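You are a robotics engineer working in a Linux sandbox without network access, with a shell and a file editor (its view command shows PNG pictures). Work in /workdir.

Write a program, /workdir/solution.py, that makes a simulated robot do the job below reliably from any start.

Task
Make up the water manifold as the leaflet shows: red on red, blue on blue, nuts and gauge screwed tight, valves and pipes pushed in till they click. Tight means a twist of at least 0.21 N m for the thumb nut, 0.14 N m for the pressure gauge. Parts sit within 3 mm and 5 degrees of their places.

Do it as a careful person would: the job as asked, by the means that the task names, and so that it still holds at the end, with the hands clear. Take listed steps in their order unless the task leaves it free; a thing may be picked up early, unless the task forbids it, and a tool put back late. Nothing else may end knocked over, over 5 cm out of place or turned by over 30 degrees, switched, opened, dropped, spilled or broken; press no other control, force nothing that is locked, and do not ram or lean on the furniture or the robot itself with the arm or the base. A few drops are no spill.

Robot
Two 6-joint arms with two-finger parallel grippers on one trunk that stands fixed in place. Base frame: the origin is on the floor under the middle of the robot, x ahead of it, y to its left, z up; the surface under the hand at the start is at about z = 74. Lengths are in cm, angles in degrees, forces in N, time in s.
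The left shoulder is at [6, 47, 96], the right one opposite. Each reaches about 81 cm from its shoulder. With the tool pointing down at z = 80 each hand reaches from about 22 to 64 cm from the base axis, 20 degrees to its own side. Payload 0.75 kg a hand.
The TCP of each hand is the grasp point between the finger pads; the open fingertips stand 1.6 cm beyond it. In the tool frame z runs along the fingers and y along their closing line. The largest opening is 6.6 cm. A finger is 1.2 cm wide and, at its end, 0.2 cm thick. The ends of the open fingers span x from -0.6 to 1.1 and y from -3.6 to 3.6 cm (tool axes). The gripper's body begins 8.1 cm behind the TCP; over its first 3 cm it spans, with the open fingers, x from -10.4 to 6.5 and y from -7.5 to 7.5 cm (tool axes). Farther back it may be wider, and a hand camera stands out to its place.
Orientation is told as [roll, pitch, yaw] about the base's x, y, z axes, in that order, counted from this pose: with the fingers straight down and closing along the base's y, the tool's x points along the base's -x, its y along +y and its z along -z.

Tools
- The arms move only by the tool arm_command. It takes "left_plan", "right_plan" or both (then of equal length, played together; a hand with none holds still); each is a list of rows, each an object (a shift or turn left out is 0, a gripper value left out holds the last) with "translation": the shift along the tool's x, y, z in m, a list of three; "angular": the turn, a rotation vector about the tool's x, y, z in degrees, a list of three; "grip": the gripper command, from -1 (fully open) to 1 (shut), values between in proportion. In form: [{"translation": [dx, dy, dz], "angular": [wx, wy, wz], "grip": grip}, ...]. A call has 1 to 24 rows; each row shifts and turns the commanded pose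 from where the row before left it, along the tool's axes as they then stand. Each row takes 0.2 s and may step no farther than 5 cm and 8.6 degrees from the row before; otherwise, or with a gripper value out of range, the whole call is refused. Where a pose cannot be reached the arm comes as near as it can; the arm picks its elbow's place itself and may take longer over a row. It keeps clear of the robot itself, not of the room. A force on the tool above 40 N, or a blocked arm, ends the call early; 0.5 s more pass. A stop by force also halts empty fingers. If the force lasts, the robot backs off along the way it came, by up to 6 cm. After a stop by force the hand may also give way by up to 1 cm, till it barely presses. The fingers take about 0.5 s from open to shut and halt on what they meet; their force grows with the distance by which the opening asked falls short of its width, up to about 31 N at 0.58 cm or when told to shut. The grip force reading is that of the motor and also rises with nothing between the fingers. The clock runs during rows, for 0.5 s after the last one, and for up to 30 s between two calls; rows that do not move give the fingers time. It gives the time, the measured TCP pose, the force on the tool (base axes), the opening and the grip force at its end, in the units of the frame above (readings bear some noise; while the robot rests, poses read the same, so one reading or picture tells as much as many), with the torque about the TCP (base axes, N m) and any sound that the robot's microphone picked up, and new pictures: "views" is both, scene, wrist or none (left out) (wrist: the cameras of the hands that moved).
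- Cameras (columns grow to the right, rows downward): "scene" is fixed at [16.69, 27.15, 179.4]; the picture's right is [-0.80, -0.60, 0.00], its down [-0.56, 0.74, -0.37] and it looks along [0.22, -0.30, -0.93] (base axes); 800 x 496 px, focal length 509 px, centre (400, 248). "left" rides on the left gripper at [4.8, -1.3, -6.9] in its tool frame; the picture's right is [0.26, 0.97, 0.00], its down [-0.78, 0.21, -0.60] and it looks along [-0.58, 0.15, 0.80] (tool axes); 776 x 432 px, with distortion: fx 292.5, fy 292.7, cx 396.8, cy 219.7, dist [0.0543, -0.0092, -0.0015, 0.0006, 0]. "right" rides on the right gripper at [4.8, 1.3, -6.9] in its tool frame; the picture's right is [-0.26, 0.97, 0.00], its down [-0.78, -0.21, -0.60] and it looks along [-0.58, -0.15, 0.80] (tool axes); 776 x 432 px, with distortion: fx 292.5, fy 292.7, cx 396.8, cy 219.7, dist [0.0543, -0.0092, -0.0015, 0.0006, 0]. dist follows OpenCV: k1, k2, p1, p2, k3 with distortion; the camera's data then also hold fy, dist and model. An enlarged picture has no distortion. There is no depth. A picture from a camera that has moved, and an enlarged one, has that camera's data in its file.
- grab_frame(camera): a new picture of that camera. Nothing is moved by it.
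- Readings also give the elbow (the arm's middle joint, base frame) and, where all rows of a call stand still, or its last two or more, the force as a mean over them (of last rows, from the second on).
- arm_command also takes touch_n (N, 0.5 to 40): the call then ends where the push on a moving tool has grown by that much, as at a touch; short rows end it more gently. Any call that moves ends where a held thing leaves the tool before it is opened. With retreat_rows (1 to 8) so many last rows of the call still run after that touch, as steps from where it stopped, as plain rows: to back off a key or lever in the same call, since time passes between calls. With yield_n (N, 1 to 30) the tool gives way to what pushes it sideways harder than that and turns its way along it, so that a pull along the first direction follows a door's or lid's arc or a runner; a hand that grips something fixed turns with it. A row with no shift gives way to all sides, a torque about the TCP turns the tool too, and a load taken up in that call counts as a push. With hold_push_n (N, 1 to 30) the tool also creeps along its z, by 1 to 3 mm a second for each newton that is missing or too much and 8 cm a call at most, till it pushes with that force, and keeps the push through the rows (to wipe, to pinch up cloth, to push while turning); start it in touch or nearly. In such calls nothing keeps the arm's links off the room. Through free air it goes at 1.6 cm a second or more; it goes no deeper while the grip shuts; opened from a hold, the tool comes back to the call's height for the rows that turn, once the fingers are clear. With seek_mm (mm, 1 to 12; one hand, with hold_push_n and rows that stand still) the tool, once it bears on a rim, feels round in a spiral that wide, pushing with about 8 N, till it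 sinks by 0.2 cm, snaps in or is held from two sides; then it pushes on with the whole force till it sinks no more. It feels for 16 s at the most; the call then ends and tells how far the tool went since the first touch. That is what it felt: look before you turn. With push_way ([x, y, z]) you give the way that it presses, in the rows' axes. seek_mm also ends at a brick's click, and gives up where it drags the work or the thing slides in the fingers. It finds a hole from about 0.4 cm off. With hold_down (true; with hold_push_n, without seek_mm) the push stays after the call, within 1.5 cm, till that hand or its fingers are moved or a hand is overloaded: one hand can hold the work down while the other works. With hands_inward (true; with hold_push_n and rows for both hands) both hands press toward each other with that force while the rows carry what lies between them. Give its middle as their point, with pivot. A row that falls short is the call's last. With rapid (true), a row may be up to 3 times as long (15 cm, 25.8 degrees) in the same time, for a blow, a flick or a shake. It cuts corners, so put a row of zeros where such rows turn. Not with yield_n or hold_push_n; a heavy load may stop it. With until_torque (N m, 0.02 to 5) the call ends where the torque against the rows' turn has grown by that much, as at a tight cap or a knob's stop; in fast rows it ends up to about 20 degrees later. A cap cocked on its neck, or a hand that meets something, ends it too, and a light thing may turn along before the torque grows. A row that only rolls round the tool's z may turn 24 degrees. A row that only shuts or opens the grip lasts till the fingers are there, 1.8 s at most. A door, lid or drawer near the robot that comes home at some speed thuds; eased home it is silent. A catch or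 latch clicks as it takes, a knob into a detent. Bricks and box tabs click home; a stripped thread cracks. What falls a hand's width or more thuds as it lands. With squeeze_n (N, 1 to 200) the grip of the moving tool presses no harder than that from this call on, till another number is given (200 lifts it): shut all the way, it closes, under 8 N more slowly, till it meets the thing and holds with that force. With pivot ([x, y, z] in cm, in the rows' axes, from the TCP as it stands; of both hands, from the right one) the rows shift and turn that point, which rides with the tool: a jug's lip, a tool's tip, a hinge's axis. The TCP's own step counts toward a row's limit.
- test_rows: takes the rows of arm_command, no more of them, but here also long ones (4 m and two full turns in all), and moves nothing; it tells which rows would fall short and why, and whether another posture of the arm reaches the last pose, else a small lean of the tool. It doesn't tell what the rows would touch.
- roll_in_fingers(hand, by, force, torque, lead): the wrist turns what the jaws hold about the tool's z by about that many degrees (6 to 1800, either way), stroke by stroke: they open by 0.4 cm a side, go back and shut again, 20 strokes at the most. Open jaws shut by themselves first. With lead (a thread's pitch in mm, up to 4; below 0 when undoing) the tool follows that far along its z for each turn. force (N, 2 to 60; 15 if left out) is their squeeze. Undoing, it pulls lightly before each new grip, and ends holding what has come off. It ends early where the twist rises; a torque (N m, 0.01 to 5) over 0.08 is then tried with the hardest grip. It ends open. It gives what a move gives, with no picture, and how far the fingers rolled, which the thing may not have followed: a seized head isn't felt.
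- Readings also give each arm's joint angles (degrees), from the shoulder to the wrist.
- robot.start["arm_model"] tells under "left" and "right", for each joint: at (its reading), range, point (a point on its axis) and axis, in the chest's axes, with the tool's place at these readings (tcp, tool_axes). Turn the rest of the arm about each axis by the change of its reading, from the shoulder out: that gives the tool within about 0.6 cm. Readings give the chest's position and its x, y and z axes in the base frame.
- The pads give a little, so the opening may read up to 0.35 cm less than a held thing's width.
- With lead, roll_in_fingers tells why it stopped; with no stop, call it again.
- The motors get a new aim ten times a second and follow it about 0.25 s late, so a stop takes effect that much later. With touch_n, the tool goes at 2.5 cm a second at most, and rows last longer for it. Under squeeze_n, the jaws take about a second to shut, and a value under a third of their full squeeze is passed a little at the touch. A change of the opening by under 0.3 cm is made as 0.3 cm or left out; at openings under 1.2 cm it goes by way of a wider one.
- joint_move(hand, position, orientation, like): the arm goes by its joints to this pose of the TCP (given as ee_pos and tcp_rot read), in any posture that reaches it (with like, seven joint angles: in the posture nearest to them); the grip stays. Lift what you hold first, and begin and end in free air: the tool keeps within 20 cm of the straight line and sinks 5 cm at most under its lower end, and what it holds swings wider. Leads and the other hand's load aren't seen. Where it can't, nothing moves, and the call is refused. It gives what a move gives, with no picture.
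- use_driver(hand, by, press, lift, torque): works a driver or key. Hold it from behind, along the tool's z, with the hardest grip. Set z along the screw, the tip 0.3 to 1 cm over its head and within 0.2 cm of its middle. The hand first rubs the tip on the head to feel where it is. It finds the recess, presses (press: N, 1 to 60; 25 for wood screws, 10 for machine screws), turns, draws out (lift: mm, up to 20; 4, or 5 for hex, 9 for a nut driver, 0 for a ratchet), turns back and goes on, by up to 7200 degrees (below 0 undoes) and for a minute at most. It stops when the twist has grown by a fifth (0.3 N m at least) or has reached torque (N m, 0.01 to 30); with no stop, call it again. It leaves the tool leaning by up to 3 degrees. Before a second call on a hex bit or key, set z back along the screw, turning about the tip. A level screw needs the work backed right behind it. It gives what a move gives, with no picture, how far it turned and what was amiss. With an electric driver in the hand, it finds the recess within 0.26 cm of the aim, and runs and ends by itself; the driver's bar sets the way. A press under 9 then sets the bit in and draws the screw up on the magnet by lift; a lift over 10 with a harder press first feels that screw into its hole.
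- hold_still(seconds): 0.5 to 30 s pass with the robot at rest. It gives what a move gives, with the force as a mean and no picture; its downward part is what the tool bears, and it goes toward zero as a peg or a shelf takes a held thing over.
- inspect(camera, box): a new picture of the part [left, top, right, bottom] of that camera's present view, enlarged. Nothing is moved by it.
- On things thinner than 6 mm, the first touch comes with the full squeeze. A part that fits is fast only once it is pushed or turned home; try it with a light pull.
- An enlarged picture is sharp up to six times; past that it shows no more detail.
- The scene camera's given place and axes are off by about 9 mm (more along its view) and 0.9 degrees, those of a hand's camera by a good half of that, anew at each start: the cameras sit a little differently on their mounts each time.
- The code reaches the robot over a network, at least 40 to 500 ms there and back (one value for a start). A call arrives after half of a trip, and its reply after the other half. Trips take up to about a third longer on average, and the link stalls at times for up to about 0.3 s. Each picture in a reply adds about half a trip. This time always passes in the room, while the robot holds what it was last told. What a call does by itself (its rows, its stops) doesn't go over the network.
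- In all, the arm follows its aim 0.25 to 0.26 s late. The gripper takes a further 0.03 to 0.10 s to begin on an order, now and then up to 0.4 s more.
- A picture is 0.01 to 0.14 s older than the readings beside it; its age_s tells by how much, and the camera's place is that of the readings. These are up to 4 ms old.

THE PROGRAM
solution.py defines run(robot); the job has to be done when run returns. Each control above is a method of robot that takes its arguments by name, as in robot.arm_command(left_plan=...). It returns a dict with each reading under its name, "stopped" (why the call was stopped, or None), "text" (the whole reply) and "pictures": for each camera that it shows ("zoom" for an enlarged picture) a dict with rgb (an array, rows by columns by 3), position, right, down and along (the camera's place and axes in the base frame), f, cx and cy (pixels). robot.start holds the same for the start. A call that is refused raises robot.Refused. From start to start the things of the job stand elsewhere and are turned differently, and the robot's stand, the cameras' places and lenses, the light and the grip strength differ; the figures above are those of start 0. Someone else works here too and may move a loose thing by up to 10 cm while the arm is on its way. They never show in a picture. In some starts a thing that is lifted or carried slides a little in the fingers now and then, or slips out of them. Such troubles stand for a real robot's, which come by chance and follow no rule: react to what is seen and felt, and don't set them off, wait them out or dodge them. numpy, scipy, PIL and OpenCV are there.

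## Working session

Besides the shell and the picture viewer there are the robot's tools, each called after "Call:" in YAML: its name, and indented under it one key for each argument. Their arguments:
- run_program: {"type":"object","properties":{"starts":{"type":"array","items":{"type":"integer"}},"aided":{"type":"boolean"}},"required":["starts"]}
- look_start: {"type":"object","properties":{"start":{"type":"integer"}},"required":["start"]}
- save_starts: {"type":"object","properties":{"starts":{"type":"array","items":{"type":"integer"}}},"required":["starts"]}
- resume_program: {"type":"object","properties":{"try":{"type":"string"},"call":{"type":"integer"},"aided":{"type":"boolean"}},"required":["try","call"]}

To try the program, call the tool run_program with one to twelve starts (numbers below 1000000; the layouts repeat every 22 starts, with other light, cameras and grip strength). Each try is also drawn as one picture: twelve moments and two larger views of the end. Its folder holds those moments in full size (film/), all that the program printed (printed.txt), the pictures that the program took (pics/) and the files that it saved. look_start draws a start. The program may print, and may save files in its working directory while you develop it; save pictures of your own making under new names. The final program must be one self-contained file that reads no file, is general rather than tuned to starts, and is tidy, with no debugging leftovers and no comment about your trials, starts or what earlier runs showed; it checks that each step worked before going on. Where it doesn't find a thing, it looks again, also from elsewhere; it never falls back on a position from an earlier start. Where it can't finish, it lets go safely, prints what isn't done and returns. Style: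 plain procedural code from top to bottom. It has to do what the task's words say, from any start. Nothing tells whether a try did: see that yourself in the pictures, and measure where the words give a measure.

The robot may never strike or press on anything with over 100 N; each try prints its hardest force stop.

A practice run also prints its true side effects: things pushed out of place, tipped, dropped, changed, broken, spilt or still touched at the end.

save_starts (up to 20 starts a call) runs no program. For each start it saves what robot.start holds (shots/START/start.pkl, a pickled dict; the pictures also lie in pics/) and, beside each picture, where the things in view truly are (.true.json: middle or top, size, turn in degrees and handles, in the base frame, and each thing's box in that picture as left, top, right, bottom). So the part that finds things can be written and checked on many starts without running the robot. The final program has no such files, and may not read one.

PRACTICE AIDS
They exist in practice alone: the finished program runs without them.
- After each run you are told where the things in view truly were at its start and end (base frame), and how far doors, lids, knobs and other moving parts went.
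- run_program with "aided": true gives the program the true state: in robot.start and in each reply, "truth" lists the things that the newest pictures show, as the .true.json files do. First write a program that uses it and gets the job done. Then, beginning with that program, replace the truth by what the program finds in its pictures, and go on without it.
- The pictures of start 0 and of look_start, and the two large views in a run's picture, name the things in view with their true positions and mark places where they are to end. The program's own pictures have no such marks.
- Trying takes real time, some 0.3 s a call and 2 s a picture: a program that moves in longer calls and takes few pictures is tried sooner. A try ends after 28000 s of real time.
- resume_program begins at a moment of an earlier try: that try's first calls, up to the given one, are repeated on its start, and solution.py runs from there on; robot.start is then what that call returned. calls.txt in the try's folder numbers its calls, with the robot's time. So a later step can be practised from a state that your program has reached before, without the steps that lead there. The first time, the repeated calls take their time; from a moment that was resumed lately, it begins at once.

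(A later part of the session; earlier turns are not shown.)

```bash
cd /workdir && cat src/h_hands.py
```

```text
# ---------------------------------------------------------------- where the hands truly are

OFFSETS, SAG, MOUNT, FRAME, LOCAL = slice(0, 6), slice(6, 8), slice(8, 14), slice(14, 20), slice(20, 26)
ERROR_SPREAD = np.array([1.0, 1.0, 1.2, 2.8, 1.5, 2.8, 0.3, 0.5, 0.3, 0.3, 0.5, 0.35, 0.35, 0.35,
                         1.2, 1.2, 0.5, 0.2, 0.2, 0.6, 0.07, 0.07, 0.07, 0.15, 0.15, 0.15])
# For each joint: how far its friction holds it back, how much that scatters, and how much a load changes it (degrees).
PLAY, LAG_SCATTER = np.array([0.11, 1.15, 0.28, 0.12, 0.22, 0.12]), np.array([0.07, 0.12, 0.17, 0.12, 0.14, 0.13])
LAG_CHANGE = np.array([0.1, 1.2, 0.5, 0.2, 0.25, 0.1])
STIFFNESS = np.array([0.75, 2.3, 4.2, 1.36, 0.65, 0.18])  # N m per degree
TABLE_FRAME = pose((45, 0, TABLE))
OPEN, SEEN = 6.6, 0.45
FEET = {'header': [(-STUD_X, 0, 0), (STUD_X, 0, 0)], 'bar': [(0, -2, 0), (0, 2, 0)]}


class Setback(Exception):
    """A step did not work out."""


def read_pose(reply, name):
    return pose(reply[name + '_ee_pos'], Rotation.from_euler('xyz', reply[name + '_tcp_rot'], True).as_matrix() @ TOOL_DOWN)


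def lag_doubt(share):
    return (share * LAG_CHANGE)[:, None, None] ** 2 * np.diag([1, 0.08])


def make_arm(start, name):
    """An arm: its readings, its commanded pose, its joints' friction and the errors of its readings."""
    shoulder, read = np.add(start['chest position'], start['arm_model'][name]['point'][1]), read_pose(start, name)
    return Record(name=name, side=np.sign(shoulder[1]), shoulder=shoulder, read=read, command=read,
                  joints=backward(shoulder, read)[0], width=start[name + '_gripper_width'],
                  mount=inverse(read) @ make_view(start['pictures'][name]).pose,
                  bias=np.zeros(6), play=PLAY.copy(), lag_covariance=lag_doubt(1.0),
                  errors=np.zeros(len(ERROR_SPREAD)), covariance=np.diag(ERROR_SPREAD ** 2), held=None, hold=None,
                  origin=None, has_bearings=False)


def joint_errors(joints, errors):
    """How far the joints stand from their readings: a fixed offset, and a sag that grows with the reach."""
    upper, forearm = np.sin(np.radians([joints[1] + UPPER_BEND, joints[1] + joints[2]]))
    return errors[OFFSETS] + np.r_[0, errors[SAG] * (1.5 * upper + forearm - 1.8, forearm - 1), 0, 0, 0]


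def tool_at(arm, joints, errors):
    tool = forward(arm.shoulder, joints + joint_errors(joints, errors))[0]
    return about(TABLE_FRAME, errors[FRAME]) @ tool @ twist_pose(errors[LOCAL])


def tool_pose(arm):
    return tool_at(arm, arm.joints, arm.errors)


def camera_pose(arm, errors):
    return tool_at(arm, arm.joints, errors) @ arm.mount @ twist_pose(errors[MOUNT])


def true_joints(arm, tools):
    """The true joint angles that bring the tool to these poses, and the reach that is left."""
    return backward(arm.shoulder, inverse(about(TABLE_FRAME, arm.errors[FRAME])) @ tools @ inverse(twist_pose(arm.errors[LOCAL])))


def joints_to_read(arm, tool):
    joints = true_joints(arm, tool)[0]
    return joints - joint_errors(joints, arm.errors)


def take_readings(job, reply):
    job.heard += str(reply.get('heard') or '')
    for arm in job.arms:
        arm.read, arm.width = read_pose(reply, arm.name), reply[arm.name + '_gripper_width']
        before, arm.joints = arm.joints, backward(arm.shoulder, arm.read)[0]
        fading = np.ones(len(arm.errors))
        fading[LOCAL] = np.exp(-norm(arm.joints - before) / 30)
        arm.errors = arm.errors * fading
        arm.covariance = arm.covariance * np.outer(fading, fading) + np.diag((1 - fading ** 2) * ERROR_SPREAD ** 2)
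        if arm.held:
            arm.held.pose = tool_pose(arm) @ arm.hold


def learn_errors(arm, view, camera, frame, things, freedoms, others, wide):
    """Fits the things to a hand camera's view and corrects the arm's errors by it (a Kalman filter).

    camera gives that camera's pose among the things for any errors.
    """
    view.pose = camera(arm.errors)
    nudged = [camera(arm.errors + 0.01 * nudge) @ inverse(view.pose) for nudge in np.eye(len(arm.errors))]
    slope = np.array([pose_twist(inverse(frame) @ move @ frame) / 0.01 for move in nudged]).T
    expected = slope @ arm.covariance @ slope.T
    unsure = bool((np.sqrt(np.diag(expected)) > np.repeat([0.2, 0.4], 3)).any())
    result = fit(view, things, [freedom(things, frame, np.linalg.cholesky(expected))] + freedoms, others, [0] * unsure + wide)
    result.good = result.count > 60 and result.share > SEEN
    if result.good:
        gain = arm.covariance @ slope.T @ inverse(expected)
        left = 0.9 * result.covariance + 0.1 * inverse(inverse(expected) + np.diag([1e2] * 3 + [25.0] * 3))
        arm.errors = arm.errors + gain @ pose_twist(inverse(frame) @ inverse(result.moves[0]) @ frame)
        arm.covariance = arm.covariance + gain @ (left - expected) @ gain.T
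        view.pose = inverse(result.moves[0]) @ view.pose
    return result


def fingers_of(arm, tool, kind='finger'):
    return [make_thing(kind, side, tool @ pose(Y * side * arm.width / 2)) for side in (-1, 1)]


def hand_view(job, arm):
    return make_view(send(job, arm, [arm.command], views='wrist')['pictures'][arm.name])


def calibrate_camera(job, arm):
    """Finds how the hand camera sits on its mount from the fingertips in its picture."""
    tips = fingers_of(arm, np.eye(4), 'fingertip')
    return learn_errors(arm, hand_view(job, arm), lambda errors: arm.mount @ twist_pose(errors[MOUNT]), np.eye(4),
                        tips, [], [], []).good


def standing(job):
    return [thing for thing in without(job.things, [arm.held for arm in job.arms]) if not is_lost(thing)]


def group_of(job, thing):
    """The thing and all that rests on it."""
    return [thing] + [member for other in job.things if other.base is thing for member in group_of(job, other)]


def room_without(job, thing):
    return make_room(without(standing(job), group_of(job, thing)))


def top_down(job):
    """The things on the table, each before those that rest on it."""
    return [member for thing in standing(job) if thing.base is None for member in group_of(job, thing) if member.kind != 'table']


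def move_group(job, thing, move):
    for member in group_of(job, thing):
        member.pose = move @ member.pose


def slack_of(thing):
    """How far a thing may lie from where it was seen last: shifts and turns about its middle."""
    if thing.kind in (*BASES, 'header', 'bar'):
        return np.array([0.25, 0.25, 0, 0, 0, 2.0 if thing.kind == 'bar' else 0.6])
    if thing.pose[2, 2] < 0.9:
        return np.array([0.3, 0.3, 0.05, 3.0, 3.0, 3.0])
    tilt, rise = 0.8 * (thing.kind != 'nut'), 0.1 * bool(thing.seat and not thing.seat.done)
    return np.array([0.25, 0.25, rise, tilt, tilt, 5.0 * (thing.kind == 'valve')])


def look(job, arm, focus=()):
    """Takes a picture with the hand camera and corrects the hand's pose by it, and the places of the things in focus.

    focus lists things with their slack, each before those that rest on it. Gives the view with the share of all
    edges that were found, and with that share for each thing in focus.
    """
    view, things, tool = hand_view(job, arm), standing(job), tool_pose(arm)
    arm.covariance[LOCAL, LOCAL] += np.diag(ERROR_SPREAD[LOCAL] ** 2) / 3
    loose, slacks = top_down(job), {id(thing): slack for thing, slack in focus}
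    freedoms = [freedom(group_of(job, thing), pose(centre_of(thing)), slacks.get(id(thing), 0.35 * slack_of(thing)))
                for thing in loose]
    result = learn_errors(arm, view, lambda errors: camera_pose(arm, errors), tool, things, freedoms,
                          fingers_of(arm, tool) + [arm.held] * bool(arm.held), [1 + index_of(loose, thing) for thing, _ in focus])
    if arm.held:
        arm.held.pose = tool_pose(arm) @ arm.hold
    debug('look', result.count, result.share, base_twist(tool, tool_pose(arm)))  #dbg
    snap(view, [Record(shape=t.shape, pose=inverse(result.moves[0]) @ p) for t, p in zip(things, result.poses)], fingers_of(arm, tool_pose(arm)) + [arm.held] * bool(arm.held))  #dbg
    view.share, view.shares = result.share * result.good, []
    for thing, _ in focus:
        group = [index_of(things, other) for other in group_of(job, thing)]
        count = result.counts[group].sum()
        view.shares.append(result.shares[group] @ result.counts[group] / count if result.good and count >= 15 else 0.0)
        found = inverse(result.moves[0]) @ result.poses[group[0]]
        debug('  focus', thing.kind, count, view.shares[-1], base_twist(thing.pose, found))  #dbg
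        if min(view.shares) > SEEN:
            move_group(job, thing, found @ inverse(thing.pose))
    return view


def see_held(job, arm, view, slack=1.0):
    """Finds how the part sits between the fingers; gives the share of its edges that were found."""
    tool, part = tool_pose(arm), arm.held
    view.pose = camera_pose(arm, arm.errors)
    spread = np.c_[np.diag([0.15, 0.03, 0.15, 0.5, 2.5, 0.5]), np.r_[0, 0, 0, 2.5 * arm.hold[:3, :3] @ GRIP[part.kind][2]]]
    spread = np.linalg.cholesky(spread @ spread.T) * slack
    result = fit(view, [part], [freedom([part], tool @ pose(PAD), spread)], standing(job) + fingers_of(arm, tool), [0])
    share = result.share * (result.count >= 15)
    debug('held', result.count, share, pose_twist(inverse(tool @ pose(PAD)) @ result.moves[0] @ tool @ pose(PAD)))  #dbg
    if share > SEEN:
        part.pose, arm.hold = result.poses[0], inverse(tool) @ result.poses[0]
    snap(view, [part], standing(job) + fingers_of(arm, tool), 'h')  #dbg
    return share


# ---------------------------------------------------------------- moving the hands

def forget_command(arm):
    """Goes on from the measured pose after the robot has changed the commanded one by itself."""
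    arm.command, arm.bias, arm.lag_covariance = arm.read, np.zeros(6), lag_doubt(1.0)


def send(job, arm, commands, grip=None, **options):
    """Plays commanded poses as rows, till their end or a stop."""
    rows, poses = [], []
    for command in commands:
        twist = base_twist(arm.command, command)
        count = int(max(norm(twist[:3]) / 4.9, norm(twist[3:]) / 8.4)) + 1
        for _ in range(count):
            before, arm.command = arm.command, twisted(arm.command, twist / count)
            step = pose_twist(inverse(before) @ arm.command)
            rows.append({'translation': (step[:3] / 100).tolist(), 'angular': step[3:].tolist()})
            poses.append(arm.command)
    if grip is not None:
        rows[0]['grip'] = grip
    for first in range(0, len(rows), 24):
        reply = job.robot.arm_command(**{arm.name + '_plan': rows[first:first + 24]}, **options)
        take_readings(job, reply)
        reply['short'] = bool(reply['stopped']) or any('out of reach' in key for key in reply)
        if reply['short']:
            forget_command(arm)
            break
    return reply


def joint_lag(arm):
    return backward(arm.shoulder, arm.command)[0] - arm.joints


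def follow(job, arm, path, free=True, **options):
    """Moves through joint readings. Each joint is commanded ahead by as much as its friction holds it back."""
    start, way, commands = arm.joints, np.zeros(6), []
    for before, joints in zip([start, *path], path):
        way = np.clip(way + (joints - before) / 0.12, -1, 1)
        commands.append(forward(arm.shoulder, np.clip(joints + arm.bias + way * arm.play, JOINT_LOW, JOINT_HIGH))[0])
    reply = send(job, arm, commands + commands[-1:], **options)
    arm.lag_covariance = arm.lag_covariance + lag_doubt(min(0.05 + np.abs(arm.joints - start).max() / 40, 1))
    if free and not reply['short']:
        debug('  lag', arm.name[0], arm.joints.round(0), way.round(0), joint_lag(arm), arm.bias, arm.held and arm.held.kind)  #dbg
        learn_lag(arm, way)
    return reply


def learn_lag(arm, way):
    """Corrects each joint's sag and friction by how far it stayed behind its command (a Kalman filter)."""
    slope = np.c_[np.ones(6), way] * (np.abs(way) > 0.9)[:, None]
    across = np.einsum('jab,jb->ja', arm.lag_covariance, slope)
    gain = across / ((across * slope).sum(1) + LAG_SCATTER ** 2)[:, None]
    change = gain * (joint_lag(arm) - arm.bias - way * arm.play)[:, None]
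    arm.bias, arm.play = arm.bias + change[:, 0], np.clip(arm.play + change[:, 1], 0.4 * PLAY, 2 * PLAY)
    arm.lag_covariance = arm.lag_covariance - gain[:, :, None] * across[:, None]


def eased(count):
    """Fractions of a way that start and end gently."""
    return 0.5 - 0.5 * np.cos(np.pi * np.arange(1, count + 1) / count)


def glide(job, arm, goal, step=1.5, **options):
    """Moves the tool along a straight line."""
    start = tool_pose(arm)
    twist = base_twist(start, goal)
    count = int(max(norm(twist[:3]) / step, norm(twist[3:]) / (3 * step))) + 1
    return follow(job, arm, [joints_to_read(arm, twisted(start, twist * share)) for share in eased(count)], **options)


def miss_of(arm, goal):
    """How far the hand, or the foot of the part in it, is from a goal in cm; height and turn count for less."""
    tool, points = tool_pose(arm), apply(arm.hold, FEET.get(arm.held.kind, [(0, 0, 0)])) if arm.held else PAD[None]
    offsets = (apply(tool, points) - apply(goal, points)) * (1, 1, 0.4)
    return np.hypot(norm(offsets, axis=1).max(), gap(tool, goal)[1] / 15)


def settle(job, arm, goal, tolerance):
    """Glides to a goal and corrects what the readings show to be missing."""
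    for _ in range(4):
        if miss_of(arm, goal) < tolerance:
            break
        glide(job, arm, goal)
        debug('  settle', miss_of(arm, goal), base_twist(goal, tool_pose(arm)))  #dbg


def grip_for(width):
    return float(np.clip(1 - 2 * width / OPEN, -1, 1))


def set_opening(job, arm, width, **options):
    return send(job, arm, [arm.command], grip=grip_for(width), **options)


def raised(arm, tool, rise):
    """The tool's pose so much higher, drawn in toward the shoulder as far as the reach asks."""
    wrist = tool[:3, 3] - HAND_LENGTH * tool[:3, 2] - arm.shoulder
    allowed = np.sqrt(max(max(norm(wrist), 56) ** 2 - (wrist[2] + rise) ** 2, 400))
    return shifted(tool, np.r_[min(allowed - norm(wrist[:2]), 0) * unit(wrist[:2]), rise])


def load_clearance(room, arm, tools, opening):
    """The gap between the room's things and the hand with what it holds."""
    gaps = arm_clearance(room, arm, tools, opening)
    if arm.held:
        gaps = np.minimum(gaps, clearance(room, spread_out(tools @ arm.hold, skin_of(arm.held.kind, arm.held.colour)), 0.2))
    return gaps


def paced(path, tools):
    """A path of joint readings cut into rows that start and end gently."""
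    lengths = np.r_[0, np.cumsum([max(np.divide(gap(a, b), (3.0, 7.5))) + 1e-6 for a, b in zip(tools, tools[1:])])]
    count = int(lengths[-1]) + 4
    speeds = np.minimum(np.minimum(np.arange(count), np.arange(count)[::-1]) + 0.5, 3)
    return np.array([np.interp(np.cumsum(speeds) / speeds.sum() * lengths[-1], lengths, column) for column in path.T]).T


def way_over(room, arm, goal):
    """The lowest way up, across and down to a tool pose that keeps well clear of the room's things."""
    start = tool_pose(arm)
    for height in max(start[2, 3], goal[2, 3]) + np.arange(0, 33, 3.0):
        up, down = (np.unwrap([joints_to_read(arm, raised(arm, end, rise)) for rise in np.linspace(0, height - end[2, 3], 8)],
                              period=360, axis=0) for end in (start, goal))
        path = np.clip(np.r_[up, np.linspace(up[-1], down[-1], 40), down[::-1]], JOINT_LOW + 2, JOINT_HIGH - 2)
        tools = np.array([tool_at(arm, joints, arm.errors) for joints in path])
        gaps = load_clearance(room, arm, tools, arm.width)
        if load_clearance(room, arm, pose(Z * -2.0) @ tools[8:-8], arm.width).min() > 2.0 and gaps.min() > min(gaps[0], gaps[-1], 1) - 0.3:
            return paced(path, tools)
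    raise Setback('no clear way for the arm was found')


def still_held(arm):
    if arm.held and arm.width < min(width_for(arm.held.kind, inverse(arm.hold)), GRIP[arm.held.kind][0]) - 0.6:
        part, arm.held = arm.held, None
        lose(part)
        raise Setback(f'the {name_of(part)} slipped out of the fingers')


def travel(job, arm, goal):
    room = make_room(standing(job))
    for _ in range(3):
        reply = follow(job, arm, way_over(room, arm, goal))
        still_held(arm)
        if not reply['short']:
            return
    raise Setback('the arm was stopped on its way')


def parking_pose(arm):
    azimuth = 60 * arm.side
    return pose(arm.shoulder + turn(Z * azimuth) @ (18, 0, 5), tool_rotation(azimuth))


def park(job, arm):
    if gap(tool_pose(arm), parking_pose(arm))[0] > 6:
        travel(job, arm, parking_pose(arm))
```

```bash
cd /workdir && cat src/i_plan.py
```

```text
# ---------------------------------------------------------------- planning grasps and hand-overs

LEAST_REACH_LEFT, RISE, REGRASP_COST, NARROWING = 2.6, 4.0, 14.0, 0.7
LEANS = (-90, -75, -60, -50, -40, -30, -20, -10, 0, 10, 20, 30, 40, 50, 60, 75, 90)
FULL_TURN = range(0, 360, 15)
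# For each kind: its width between the fingers, how much wider they open, and the axis about which it is round or long.
GRIP = {'valve': (2.45, 1.4, Z), 'pipe': (1.5, 1.7, Z), 'nut': (3.1, 1.4, Z), 'gauge': (4.8, 1.6, Z),
        'header': (2.4, 2.6, X), 'bar': (2.4, 1.4, Y), 'board': (3.04, 1.4, Z)}


def width_for(kind, holds):
    """A part's width between the fingers, for tool poses in its frame."""
    if kind != 'valve':
        return np.full(holds.shape[:-2], GRIP[kind][0])
    height = (holds @ np.r_[PAD, 1])[..., 2]
    return np.select([height < 2, (height < 6) & (np.abs(holds[..., 1, 1]) > 0.79)], [1.5, 3.62], GRIP[kind][0])


def opening_for(kind, holds):
    return width_for(kind, holds) + GRIP[kind][1]


def pinch(point, azimuth, lean, roll=0):
    """The tool's pose, in a part's frame, in which the pads meet at this point."""
    return pose(point, turn(Z * azimuth) @ turn(X * roll) @ tool_rotation(0, lean)) @ pose(-PAD * (abs(lean) > 0, 1, 1))


def closes_freely(shape, tool, width):
    """Whether nothing that sticks out of the part gets between the fingers."""
    x, y, z = apply(inverse(tool), shape.edges[:, :3]).T
    x0, x1, inner, _ = finger_section(z)
    between = (z < 1.85) & (x > x0 - 0.25) & (x < x1 + 0.25) & (np.abs(y) < OPEN / 2)
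    return not (between & (np.abs(y) > width / 2 + inner + 0.15)).any()


def valve_ways():
    """A valve is held beside its handle or across it, and by one of its ends where it lies too near to something."""
    beside = [((0, 0, z), azimuth, lean, 0, (lean / 25) ** 2 + (z < 6) / 2)
              for z in (5.9, 6.8) for azimuth in FULL_TURN for lean in LEANS[1:-1] if abs(wrap(azimuth, 180)) > 40]
    beside = [way for way in beside if closes_freely(shape_of('valve', RED), pinch(*way[:4]), GRIP['valve'][0] + 0.1)]
    across = [(turn(Z * (side + off)) @ (-0.25 * np.sign(lean), (-0.6, 0.6)[side > 0], 4.7), side + off, lean, 0,
               (lean / 35) ** 2 + (off / 15) ** 2 + 1) for side in (0, 180) for off in range(-30, 31, 10) for lean in LEANS]
    ends = [(turn(Z * azimuth) @ (-0.25 * np.sign(lean), 0, z), azimuth, lean, 0, 25)
            for z in (0.7, 7.3) for azimuth in FULL_TURN for lean in (-90, 90)]
    return beside + across + ends


@cache
def grasps_of(kind, colour):
    """The ways to hold a part: tool poses in its frame with their costs, and the turns that leave the part the same."""
    spins = [np.eye(4)]
    if kind == 'header':
        ways = [((0.3, 0, 2.5), azimuth, lean, roll, (lean / 30) ** 2 + (roll / 25) ** 2)
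                for azimuth in (0, 180) for lean in LEANS[3:-3] for roll in range(-50, 51, 10)]
    elif kind == 'bar':
        spins.append(flat_pose(0, 0, 0, 180))
        ways = [((0, y, 1.15 + abs(roll) / 40), 90, lean, roll, (lean / 30) ** 2 + abs(y) / 2 + (roll / 4) ** 2)
                for y in (-3, 0, 3) for lean in LEANS[3:-3] for roll in (-14, -7, 0, 7, 14)]
    elif kind == 'board':
        ways = [((x, y, BOARD_HEIGHT + 1.2), azimuth, lean, 0, (lean / 15) ** 2) for x in (-STUD_X, STUD_X)
                for y in (-ROW_Y, ROW_Y) for azimuth in (90, 270) for lean in LEANS[4:-4]]
    elif kind == 'valve':
        ways = valve_ways()
    else:
        spins = [flat_pose(0, 0, 0, azimuth) for azimuth in FULL_TURN]
        heights = {'pipe': (6.0, 7.4), 'nut': (1.25,), 'gauge': (3.2,)}[kind]
        ways = [((0, 0, z), 0, lean, 0, (lean / 25) ** 2 + (z > 7)) for z in heights for lean in LEANS]
        ways = [way for way in ways if closes_freely(shape_of(kind, colour), pinch(*way[:4]), GRIP[kind][0] + 0.1)]
    return Record(tools=np.array([pinch(*way[:4]) for way in ways]), costs=np.array([way[4] for way in ways]),
                  spins=np.array(spins))


def posture_costs(arm, tools):
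    """How awkward each of these tool poses is for the arm; infinite where it can't get there."""
    joints, left = true_joints(arm, tools)
    joints = joints - arm.errors[OFFSETS]
    inside = np.minimum(joints - JOINT_LOW, JOINT_HIGH - joints).min(-1)
    cost = (np.maximum(6.5 - left, 0) / 1.6) ** 2 + (np.maximum(25 - joints[..., 4], 0) / 8) ** 2
    cost += (np.maximum(25 - inside, 0) / 15) ** 2 + (np.maximum(left - 25, 0) / 6) ** 2
    return np.where((inside > 6) & (joints[..., 4] > 10) & (left > LEAST_REACH_LEFT), cost, np.inf), joints


def reach_costs(arm, tools):
    """The cost of coming down to each of these tool poses from above."""
    (low, low_joints), (high, high_joints) = posture_costs(arm, tools), posture_costs(arm, pose(Z * RISE) @ tools)
    camera_rise = tools[..., 2, :3] @ arm.mount[:3, 2]
    cost = (low + high) / 2 + (np.maximum(camera_rise + 0.6, 0) / 0.3) ** 2
    return np.where(np.abs(high_joints - low_joints).max(-1) < 45, cost, np.inf)


@cache
def room_of_part(kind, colour, up):
    """A room with nothing but the part, afloat, with this direction of its own upward; and the part's pose in it."""
    at = pose(Z * (TABLE + 16), Rotation.align_vectors([Z], [up])[0].as_matrix())
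    return make_room([make_thing(kind, colour, at)]), at


def own_clearance(part, at, holds):
    """The gap between a part at this pose and the open hand, at each of these tool poses in its frame."""
    room, afloat = room_of_part(part.kind, part.colour, tuple(at[2, :3].round(1)))
    return hand_clearance(room, afloat @ holds, opening_for(part.kind, holds))


def grasp_costs(room, arm, part, at, tools):
    """The cost of taking or leaving the part, at this pose, with each of the tool poses given in its frame.

    A grasp that is only clear with the fingers less open and a little higher costs much more.
    """
    costs = reach_costs(arm, at @ tools)
    reached = np.isfinite(costs)
    if room is not None and reached.any():
        holds = tools[reached]
        openings, own_gaps = opening_for(part.kind, holds), 3 * own_clearance(part, at, holds)
        gaps = np.minimum(arm_clearance(room, arm, at @ holds, openings), own_gaps)
        extra, tight = np.where(gaps > 0.1, 1 / np.maximum(gaps, 0.2) ** 2, np.inf), (gaps <= 0.1) & (own_gaps > 0.1)
        if tight.any():
            extra[tight] = np.where(arm_clearance(room, arm, shifted(at, Z * 0.3) @ holds[tight], openings[tight] - NARROWING) > 0.1, 45, np.inf)
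        costs[reached] += extra
    return costs


def make_place(base, at, depth=0.0, cost=0.0, seat=None):
    """A place for a part: on what, where on that, and how deep it has to be lowered into it."""
    return Record(base=base, at=at, depth=depth, cost=cost, seat=seat)


def pose_of(place):
    return place.base.pose @ place.at


def can_screw(holds):
    return holds[..., 2, 2] < -0.99


def place_costs(room, arm, part, place, holds):
    """The costs of the holds (tool poses in the part's frame) at a place, for each spin of the part."""
    costs = grasp_costs(room, arm, part, pose_of(place), grasps_of(part.kind, part.colour).spins[:, None] @ holds)
    if place.seat and part.kind in TIGHT:
        costs[:, ~can_screw(holds)] += np.inf if place.seat.part else REGRASP_COST
    return costs


def free_holes(job, part):
    """The empty holes in the trays that can keep this part upright."""
    taken, places = np.array([thing.pose[:3, 3] for thing in without(standing(job), [part])]), []
    for tray in of_kind(job, 'tray') * (part.kind in SUNK):
        for kind, slot, hole in tray_slots(tray.colour):
            fits = hole and (kind != 'gauge' or part.kind == 'gauge')
            if fits and norm(taken - apply(tray.pose, slot[:3, 3]), axis=1).min() > 1.5:
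                depth = SUNK[part.kind] + 1.2 * (part.kind == 'gauge' != kind)
                places += [make_place(tray, flat_pose(*slot[:2, 3], TRAY_HEIGHT - depth, yaw), depth, (kind != part.kind) / 2)
                           for yaw in range(0, 360, 45 if part.kind == 'valve' else 360)]
    return places


def flat_rests(job, room, part):
    """Clear flat spots on the trays and on the table between them where the part can lie as it lay.

    A lying part that has to be stood up gets its top turned toward a shoulder.
    """
    (left, right), places, random = of_kind(job, 'tray'), [], np.random.default_rng(job.doubt)
    most = 80 + 20 * job.doubt
    skin, attitude, stands_up = skin_of(part.kind, part.colour), part.attitude, part.kind in SUNK and is_lying(part)
    if part.kind == 'valve' and stands_up:
        attitude = rolled_down(pose(rotation=turn(Y * np.copysign(90, -attitude[2, 0]))))[:3, :3]
    for attempt in range(40 * most):
        ends = [apply(tray.pose, (random.uniform(-14, 14), 0, 0)) for tray in (left, right)]
        spot = ends[0] + random.uniform() * (ends[1] - ends[0])
        toward = azimuth_of(job.arms[attempt % 2].shoulder - spot) - azimuth_of(attitude[:, 2])
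        at = pose(spot, turn(Z * (random.normal(toward, 30) if stands_up else random.uniform(0, 360))) @ attitude)
        points = apply(at, skin)
        tops = top_at(room, points)
        lift = Z * (tops.max() - points[:, 2].min())
        if np.ptp(tops) < 0.1 and clearance(room, points + lift + Z * 0.3) > 1.2:
            base = base_under(job, spot)
            places.append(make_place(base, inverse(base.pose) @ shifted(at, lift), cost=1 + 20 * (part.kind in SUNK and not stands_up)))
            if len(places) == most:
                break
    return places


def covers(thing, point):
    local = apply(inverse(thing.pose), point)[:2]
    return bool((local > thing.shape.low[:2]).all() and (local < thing.shape.high[:2]).all())


def base_under(job, point):
    return next((thing for thing in standing(job) if thing.kind in ('tray', 'board') and covers(thing, point)), job.things[0])


def is_lying(part):
    return part.attitude[2, 2] < 0.7


def plan_route(job, part, goals, with_rests):
    """The cheapest way to bring a part to one of the goals, by way of rests where one grasp won't do.

    Gives the first arm and grasp, and all places with the cost that is left once the part is there.
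    """
    room, grasps = room_without(job, part), grasps_of(part.kind, part.colour)
    rests = free_holes(job, part) + flat_rests(job, room, part) if with_rests else []
    places, doubt = goals + rests, job.doubt * job.random.random((2, len(grasps.costs)))
    costs = np.array([[place_costs(room, arm, part, place, grasps.tools).min(0) for place in places] for arm in job.arms])
    fees = np.array([place.cost + REGRASP_COST * (index >= len(goals)) for index, place in enumerate(places)])
    left = np.where(np.arange(len(places)) < len(goals), fees, np.inf)
    for _ in range(4):
        onward = (costs + left[:, None]).min(1) + grasps.costs + doubt
        left[len(goals):] = ((costs + onward[:, None]).min((0, 2)) + fees)[len(goals):]
    picks = np.array([grasp_costs(room, arm, part, part.pose, grasps.spins[:, None] @ grasps.tools) for arm in job.arms])
    totals = picks + onward[:, None]
    arm, spin, grasp = np.unravel_index(totals.argmin(), totals.shape)
    return Record(part=part, cost=totals.min(), arm=job.arms[arm], spin=grasps.spins[spin], hold=grasps.tools[grasp],
                  places=places, left=left, room=room)


def best_route(job, parts, goals):
    """The cheapest route of any of these parts."""
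    routes = [plan_route(job, part, goals, False) for part in parts]
    if min(route.cost for route in routes) > 1.3 * REGRASP_COST:
        routes = [plan_route(job, part, goals, True) for part in parts]
    route = min(routes, key=lambda route: route.cost)
    if not np.isfinite(route.cost):
        raise Setback(f'no way to carry the {name_of(route.part)} was found')
    return route


def best_place(arm, route):
    """Where to bring the part as it truly sits in the hand, or nearly so, and with which spin; None if nowhere."""
    holds = np.array([inverse(arm.hold), route.hold])
    doubts = [0, 8 if max(np.divide(gap(*holds), (0.8, 20))) < 1 else np.inf]
    totals = np.array([(place_costs(route.room, arm, arm.held, place, holds) + doubts).min(1) + left
                       for place, left in zip(route.places, route.left)])
    if not np.isfinite(totals).any():
        return None
    place, spin = np.unravel_index(totals.argmin(), totals.shape)
    return route.places[place], grasps_of(arm.held.kind, arm.held.colour).spins[spin]


def make_seats():
    """The parts' places on the board in the leaflet's order, each with the seat under it and how deep it goes in."""
    def seat(kind, colour, x, y, z, depth, under=None):
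        return Record(kind=kind, colour=colour, at=flat_pose(x, y, BOARD_HEIGHT + z), depth=depth, under=under,
                      part=None, fast=False, done=False)

    headers = {colour: seat('header', colour, 0, side * ROW_Y, 0, 0.94) for colour, side in SIDE.items()}
    clamped = STUD_TOP - BOARD_HEIGHT - BLOCK_HEIGHT
    bars = [seat('bar', None, x, 0, BLOCK_HEIGHT, clamped) for x in (-STUD_X, STUD_X)]
    nuts = [seat('nut', None, x, 0, BLOCK_HEIGHT + 1.2, clamped - 1.2) for x in (-STUD_X, STUD_X)]
    gauge = seat('gauge', None, GAUGE_X, ROW_Y, GAUGE_PORT_TOP - 1.0, 1.0, headers[BLUE])
    valves = [seat('valve', colour, x, side * ROW_Y, PORT_TOP - SUNK['valve'], SUNK['valve'], headers[colour])
              for colour, side in SIDE.items() for x in PORT_X]
    pipes = [seat('pipe', valve.colour, *valve.at[:2, 3], PORT_TOP + VALVE_TOP - SUNK['valve'] - 2.3, 2.3, valve) for valve in valves]
    return [*headers.values(), *bars, *nuts, gauge, *valves, *pipes]


def place_of(job, seat):
    """A seat as a place on the part under it, or on the board."""
    if seat.under:
        return make_place(seat.under.part, inverse(seat.under.at) @ seat.at, seat.depth, seat=seat)
    return make_place(of_kind(job, 'board')[0], seat.at, seat.depth, seat=seat)


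def open_seats(job):
    """The unfinished seats of the leaflet's current step."""
    unfinished = [seat for seat in job.seats if not seat.done]
    return [seat for seat in unfinished if seat.kind == unfinished[0].kind]


def parts_for(job, seat):
    """The parts that could go in a seat."""
    return [part for part in standing(job) if (part.kind, part.colour) == (seat.kind, seat.colour) and part.seat is None]


def part_for(job, seat):
    """The part that suits a seat best when the like seats get theirs too."""
    seats, parts = [other for other in open_seats(job) if other.colour == seat.colour and not other.part], parts_for(job, seat)
    costs = [[min(plan_route(job, part, [place_of(job, other)], False).cost, 2 * REGRASP_COST)
              + (norm((part.pose - pose_of(place_of(job, other)))[:3, 3]) / 20) ** 2 for part in parts] for other in seats]
    return [parts[column] for row, column in zip(*linear_sum_assignment(costs)) if seats[row] is seat]
```

```bash
cd /workdir && cat src/j_skills.py
```

```text
# ---------------------------------------------------------------- taking and putting parts

LOAD, STROKE, SAG_MARGIN = {'header': 1.0}, 145, 1.5
FINGERTIP, FIRM_SLACK = np.array([0.33, 0, 1.6]), np.array([0.08, 0.08, 0.2, 0.6, 0.6, 0])


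def look_at(job, arm, thing, slack=None, member=None):
    """Looks at a thing, and more widely if it isn't found well at once. Gives the view.

    The board under a seated part is looked for too, and so is a member of the thing's group.
    """
    outer = [(root_of(thing), slack_of(root_of(thing)))] * bool(thing.seat)
    focus = outer + [(thing, slack_of(thing) if slack is None else np.array(slack))]
    focus += [(member, 0.35 * slack_of(member))] if member else []
    for widening, enough in ((1, 0.62), (3, SEEN)):
        view = look(job, arm, [(other, widening * spread) for other, spread in focus])
        if view.shares[len(outer)] > enough:
            return view
    if thing.kind not in BASES and not (thing.seat and (thing.seat.fast or thing.seat.done)):
        lose(thing)
    raise Setback(f'the {name_of(thing)} is not where it was')


def hover_height(job, arm, tool, least, opening):
    """How far above a tool pose the hand and its load are safe even if they arrive a little off."""
    rises = np.arange(least, 16, 0.5)
    gaps = load_clearance(make_room(standing(job)), arm, np.array([shifted(tool, Z * (rise - 1.2)) for rise in rises]), opening)
    return rises[np.argmax(np.r_[gaps[:-1] > 1.3, True])]


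def approach(job, route):
    """Brings the open hand over a part and looks where that truly lies; tells whether the grasp is still clear."""
    arm, part, hold = route.arm, route.part, route.hold
    part.pose = part.pose @ route.spin
    for other in without(job.arms, [arm]):
        park(job, other)
    opening = opening_for(part.kind, hold)
    opening -= NARROWING * (arm_clearance(route.room, arm, (part.pose @ hold)[None], opening)[0] <= 0.1)
    rise = hover_height(job, arm, part.pose @ hold, 2.0, opening)
    travel(job, arm, raised(arm, part.pose @ hold, rise + SAG_MARGIN))
    set_opening(job, arm, opening)
    for _ in range(4):
        look_at(job, arm, part)
        above = raised(arm, part.pose @ hold, rise)
        far = miss_of(arm, above) > 0.6
        settle(job, arm, above, 0.15)
        if not far:
            break
    return np.isfinite(grasp_costs(room_without(job, part), arm, part, part.pose, hold[None])[0])


def grip(job, route):
    """Lowers the open fingers round a part, guided by the hand camera, and shuts them."""
    arm, part, hold = route.arm, route.part, route.hold
    if (tool_pose(arm) - part.pose @ hold)[2, 3] > RISE + 0.3:
        settle(job, arm, shifted(part.pose @ hold, Z * RISE), 0.2)
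    glide(job, arm, shifted(part.pose @ hold, Z * 0.3), step=0.8)
    look_at(job, arm, part)
    settle(job, arm, part.pose @ hold, 0.12)
    if miss_of(arm, part.pose @ hold) > 0.45:
        raise Setback(f'the fingers did not get round the {name_of(part)}')
    set_opening(job, arm, 0, squeeze_n=200)
    debug('gripped', arm.width, base_twist(part.pose @ hold, tool_pose(arm)))  #dbg
    if abs(arm.width + 0.05 - width_for(part.kind, hold)) > 0.4:
        raise Setback(f'the fingers missed the {name_of(part)}')
    arm.hold = inverse(tool_pose(arm)) @ part.pose
    arm.hold[1, 3] -= apply(arm.hold @ hold, PAD)[1]


def reach_for(job, parts, goals):
    """Plans how to bring one of the parts to one of the goals, and grips that part. Gives the route."""
    for _ in range(3):
        route = best_route(job, parts, goals)
        say('route', name_of(route.part), route.arm.name, route.cost, route.part.pose[:3, 3], 'lean', angle_between((route.part.pose @ route.spin @ route.hold)[:3, 2], -Z))  #dbg
        if approach(job, route):
            break
    grip(job, route)
    route.arm.held = route.part
    return route


def check_load(job, arm, view):
    still_held(arm)
    if see_held(job, arm, view) < SEEN and see_held(job, arm, view, 4.0) < SEEN:
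        raise Setback(f'the {name_of(arm.held)} is not seen in the hand')


def lift(job, arm):
    """Lifts the gripped part out of its place and looks how it sits in the hand."""
    part = arm.held
    above = shifted(tool_pose(arm), Z * (part.depth + 1.8))
    arm.origin = make_place(part.base, inverse(part.base.pose) @ part.pose, part.depth)
    lift_off(part)
    arm.lag_covariance = arm.lag_covariance + lag_doubt(LOAD.get(part.kind, 0.3))
    glide(job, arm, above, step=0.8)
    settle(job, arm, above, 0.4)
    check_load(job, arm, look(job, arm))


def tool_over(arm, place, spin, rise):
    return shifted(pose_of(place) @ spin, Z * rise) @ inverse(arm.hold)


def height_over(arm, place):
    return (arm.held.pose[:3, 3] - pose_of(place)[:3, 3])[2]


def look_at_place(job, arm, place):
    view = look_at(job, arm, root_of(place.base), member=place.base.base and place.base) if place.depth else look(job, arm)
    check_load(job, arm, view)


def aim(job, arm, place, spin, rise, tolerance):
    """Brings the held part to this height over its place by looking and correcting."""
    for _ in range(4):
        look_at_place(job, arm, place)
        goal = tool_over(arm, place, spin, rise)
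        miss = miss_of(arm, goal)
        debug('aim', miss)  #dbg
        settle(job, arm, goal, tolerance)
        if miss < 3 * tolerance:
            break


def lower(job, arm, place, spin, rise):
    """Lowers the held part gently; gives how much too high it stays."""
    glide(job, arm, tool_over(arm, place, spin, rise), step=0.4, free=False)
    debug('lower to', rise, 'at', height_over(arm, place), base_twist(tool_over(arm, place, spin, rise), tool_pose(arm)), joint_lag(arm) - arm.bias)  #dbg
    return height_over(arm, place) - rise


def wiggle(job, arm, place, spin, rise):
    """Presses the held part lightly on its place and feels round in a small spiral; gives how much too high it stays."""
    goal = tool_over(arm, place, spin, rise)
    offsets = [turn(Z * 60 * row) @ X * radius for row, radius in enumerate(np.linspace(0.15, 0.4, 18))] + [0 * X]
    follow(job, arm, [joints_to_read(arm, shifted(goal, offset)) for offset in offsets], free=False)
    debug('wiggle to', rise, 'at', height_over(arm, place), base_twist(goal, tool_pose(arm)), joint_lag(arm) - arm.bias)  #dbg
    return height_over(arm, place) - rise


def viewing_pose(arm, point):
    """A tool pose from which the hand camera looks down on a point."""
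    way = (point - arm.shoulder) * (1, 1, 0)
    spot = arm.shoulder + unit(way) * np.clip(norm(way) - 14, 25, 50)
    return pose(spot, tool_rotation(azimuth_of(way)))


def get_bearings(job, arm):
    """Learns the errors of an arm's readings from its own fingertips and from views of its tray and the board."""
    for width in (3.0, OPEN):
        set_opening(job, arm, width)
        calibrate_camera(job, arm)
    for thing in (min(of_kind(job, 'tray'), key=lambda tray: norm(centre_of(tray) - arm.shoulder)), of_kind(job, 'board')[0]):
        travel(job, arm, viewing_pose(arm, centre_of(thing)))
        if look(job, arm).share < SEEN:
            raise Setback(f'the {arm.name} hand camera does not see the {name_of(thing)}')
    park(job, arm)
    arm.has_bearings = True


def enter(job, arm, place, spin):
    """Starts the held part in its place, and tries again where it lands on the rim."""
    goal = tool_over(arm, place, spin, 0)
    travel(job, arm, raised(arm, goal, hover_height(job, arm, goal, place.depth + 1.5, arm.width) + SAG_MARGIN))
    aim(job, arm, place, spin, place.depth + 1.5, 0.2)
    for _ in range(6):
        aim(job, arm, place, spin, place.depth + 0.4, 0.1)
        if place.depth == 0 or any(move(job, arm, place, spin, place.depth - 0.8) < 0.45 for move in (lower, wiggle)):
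            return
        glide(job, arm, tool_over(arm, place, spin, place.depth + 0.6), step=0.5)
    raise Setback(f'the {name_of(arm.held)} did not go in')


def let_go(job, arm, place):
    part = arm.held
    set_opening(job, arm, opening_for(part.kind, inverse(arm.hold)))
    come_to_rest(part, place)
    arm.held = None
    arm.lag_covariance = arm.lag_covariance + lag_doubt(LOAD.get(part.kind, 0.3))


def press(job, arm, goal, force):
    """Commands the joints beyond a tool pose by as much as gives this downward force there."""
    joints = joints_to_read(arm, goal)
    beyond = -force * np.degrees(jacobian(arm.shoulder, joints)[2]) / 100 / STIFFNESS
    aim_now = arm.joints + joint_lag(arm) - arm.bias
    return follow(job, arm, np.linspace(aim_now, joints + beyond, 4)[1:], free=False)


def push_home(job, arm, goal):
    """Pushes down at a tool pose, harder and harder till there is a click."""
    for force in (3, 9, 15, 21, 27, 32):
        reply = press(job, arm, goal, force)
        debug('press', force, base_twist(goal, tool_pose(arm)), joint_lag(arm) - arm.bias, reply[arm.name + '_force'], arm.width)  #dbg
        clicked = 'snap' in job.heard or 'click' in job.heard
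        if clicked or reply['short']:
            break
    press(job, arm, tool_pose(arm), 0)
    return clicked


def push_on_top(job, arm, part):
    """Pushes a part home with the shut fingertips on its top, where the pads have slid along it."""
    def tips_over(rise):
        return pose(part.pose[:3, 3] + Z * (part.shape.high[2] + rise), rotation) @ pose(-FINGERTIP)

    rotation = tool_pose(arm)[:3, :3]
    glide(job, arm, shifted(tool_pose(arm), Z * (tips_over(2.0) - tool_pose(arm))[2, 3]), step=0.8)
    set_opening(job, arm, 0)
    for rise in (2.0, 0.8):
        settle(job, arm, tips_over(rise), 0.12)
        look_at(job, arm, part, FIRM_SLACK)
    settle(job, arm, tips_over(0.6), 0.1)
    glide(job, arm, tips_over(-1.0 * (part.kind == 'valve')), step=0.4, free=False)
    return push_home(job, arm, shifted(tips_over(0), Z * (tool_pose(arm) - tips_over(0))[2, 3]))


def swivel(job, arm, place):
    """Turns the held valve in its socket till its handle points as the leaflet shows."""
    for _ in range(4):
        look_at_place(job, arm, place)
        error = yaw_of(inverse(pose_of(place)) @ arm.held.pose)
        debug('swivel', error, height_over(arm, place))  #dbg
        if abs(error) < 1.3:
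            return
        glide(job, arm, about(pose_of(place), (0, 0, 0, 0, 0, -error)) @ tool_pose(arm), free=False)


def roll(job, arm, angle, step, grip=None, **options):
    """Sets the grip, if one is given, and rolls the tool about its own axis."""
    count = int(abs(angle) / step) + 1
    rows = [{'grip': grip}] * (grip is not None) + [{'angular': [0, 0, float(angle / count)]}] * count
    reply = job.robot.arm_command(**{arm.name + '_plan': rows}, **options)
    take_readings(job, reply)
    arm.command = arm.command @ flat_pose(0, 0, 0, angle)
    if reply['stopped']:
        forget_command(arm)
    return reply


def centre_on(job, arm, part, place, height):
    """Looks how far a part is screwed in and sets the open hand upright on its axis; gives what is left to go."""
    look_at(job, arm, part, (0.04, 0.04, 0.25, 0.3, 0.3, 0))
    left = (part.pose - pose_of(place))[2, 3]
    azimuth = yaw_of(tool_pose(arm) @ pose(rotation=TOOL_DOWN))
    settle(job, arm, pose(part.pose[:3, 3] + Z * (height - 0.3 * left), tool_rotation(azimuth)), 0.12)
    debug('centred, left', left)  #dbg
    return left


def screw_down(job, arm, place):
    """Turns the held part down its thread with a light grip, stroke by stroke, then tight with a firm one."""
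    part, height = arm.held, (tool_pose(arm) - arm.held.pose)[2, 3]
    open_grip, wanted = grip_for(sum(GRIP[part.kind][:2])), 1.4 * TIGHT[part.kind] + 0.07
    let_go(job, arm, place)
    part.pose = shifted(pose_of(place), Z * (part.pose - pose_of(place))[2, 3])
    for stroke in range(16):
        roll(job, arm, -STROKE - arm.joints[5], 23.9, open_grip)
        if stroke % 3 == 0 and centre_on(job, arm, part, place, height) < -0.2:
            break
        reply = roll(job, arm, STROKE - arm.joints[5], 23.9, 1, until_torque=0.12, squeeze_n=7)
        debug('stroke', stroke, (tool_pose(arm) - pose_of(place))[2, 3] - height, arm.width, reply[arm.name + '_ft_torque'])  #dbg
        part.pose = shifted(part.pose, Z * -0.08)
        if reply['stopped']:
            break
    roll(job, arm, -STROKE / 2 - arm.joints[5], 23.9, open_grip)
    centre_on(job, arm, part, place, height)
    set_opening(job, arm, 0, squeeze_n=200)
    twist = 0.0
    for _ in range(40):
        roll(job, arm, np.clip((wanted - twist) / STIFFNESS[5] + 0.7, 1.2, 2.5), 3)
        twist = np.mean([job.robot.hold_still(seconds=0.5)[arm.name + '_ft_torque'][2] for _ in range(2)])
        debug('twist', twist, arm.joints[5], joint_lag(arm)[5], arm.width)  #dbg
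        if twist > wanted:
            break
    roll(job, arm, -joint_lag(arm)[5], 3)
    send(job, arm, [arm.command], open_grip)
    return twist > TIGHT[part.kind] + 0.08


def make_fast(job, arm, place, spin):
    """Screws or pushes the held part home in its seat, and lets go."""
    part, seat = arm.held, place.seat
    if part.kind in TIGHT:
        seat.fast = screw_down(job, arm, place)
        return
    seat.fast = seat.fast or push_home(job, arm, tool_over(arm, place, spin, 0))
    if part.kind == 'valve':
        swivel(job, arm, place)
    let_go(job, arm, place)
    seat.fast = seat.fast or push_on_top(job, arm, part)


def finish(job, arm, place, spin):
    """Brings home a held part that has entered its place, lets go and looks how it sits."""
    part, seat = arm.held, place.seat
    only_started = seat and part.kind in TIGHT and not can_screw(inverse(arm.hold))
    fastened = seat and part.kind in (*TIGHT, *SUNK) and not only_started
    come_to_rest(part, place)
    if fastened:
        make_fast(job, arm, place, spin)
    else:
        lower(job, arm, place, spin, height_over(arm, place) - 0.4 if only_started else -0.5)
        let_go(job, arm, place)
    glide(job, arm, shifted(tool_pose(arm), Z * 3), step=0.8)
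    if not seat or only_started:
        part.pose = shifted(pose_of(place) @ spin, Z * (part.pose - pose_of(place))[2, 3] * bool(seat))
        look_at(job, arm, part)
        say('rested', name_of(part), pose_twist(inverse(pose_of(place) @ spin) @ part.pose))  #dbg
        return
    part.pose = pose_of(place) @ spin
    look_at(job, arm, part, np.r_[FIRM_SLACK[:5], slack_of(part)[5]])
    error = np.abs(pose_twist(inverse(pose_of(place) @ spin) @ part.pose))
    say('put', name_of(part), seat.fast, pose_twist(inverse(pose_of(place) @ spin) @ part.pose))  #dbg
    if (fastened and not seat.fast) or error[:3].max() > 0.4 or error[3:].max() > 3.5:
        raise Setback(f'the {name_of(part)} is not home')
    part.pose[2, 3], seat.done = pose_of(place)[2, 3], True


def put(job, arm, place, spin):
    job.heard = ''
    enter(job, arm, place, spin)
    save_state(job)  #dbg
    finish(job, arm, place, spin)


def carry(job, parts, goals):
    """Brings one of the parts to one of the goals, by way of rests where one grasp won't do."""
    for _ in range(5):
        route = reach_for(job, parts, goals)
        lift(job, route.arm)
        choice = best_place(route.arm, route)
        if not choice:
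            raise Setback(f'the {name_of(route.part)} sits badly in the hand')
        put(job, route.arm, *choice)
        if any(choice[0] is goal for goal in goals):
            return
        parts = [route.part]
    raise Setback(f'the {name_of(parts[0])} did not get to its place')


def fill(job, seat):
    """Fills a seat, or finishes the part that is already in it."""
    place = place_of(job, seat)
    if seat.part and seat.kind in (*TIGHT, *SUNK):
        arm = reach_for(job, [seat.part], [place]).arm
        job.heard, spins = '', grasps_of(seat.kind, seat.colour).spins
        finish(job, arm, place, min(spins, key=lambda spin: gap(pose_of(place) @ spin, seat.part.pose)[1]))
        return
    if not (seat.part or parts_for(job, seat)):
        raise Setback(f'no {name_of(seat)} is found')
    carry(job, [seat.part] if seat.part else (job.doubt < 4 and part_for(job, seat)) or parts_for(job, seat), [place])
```

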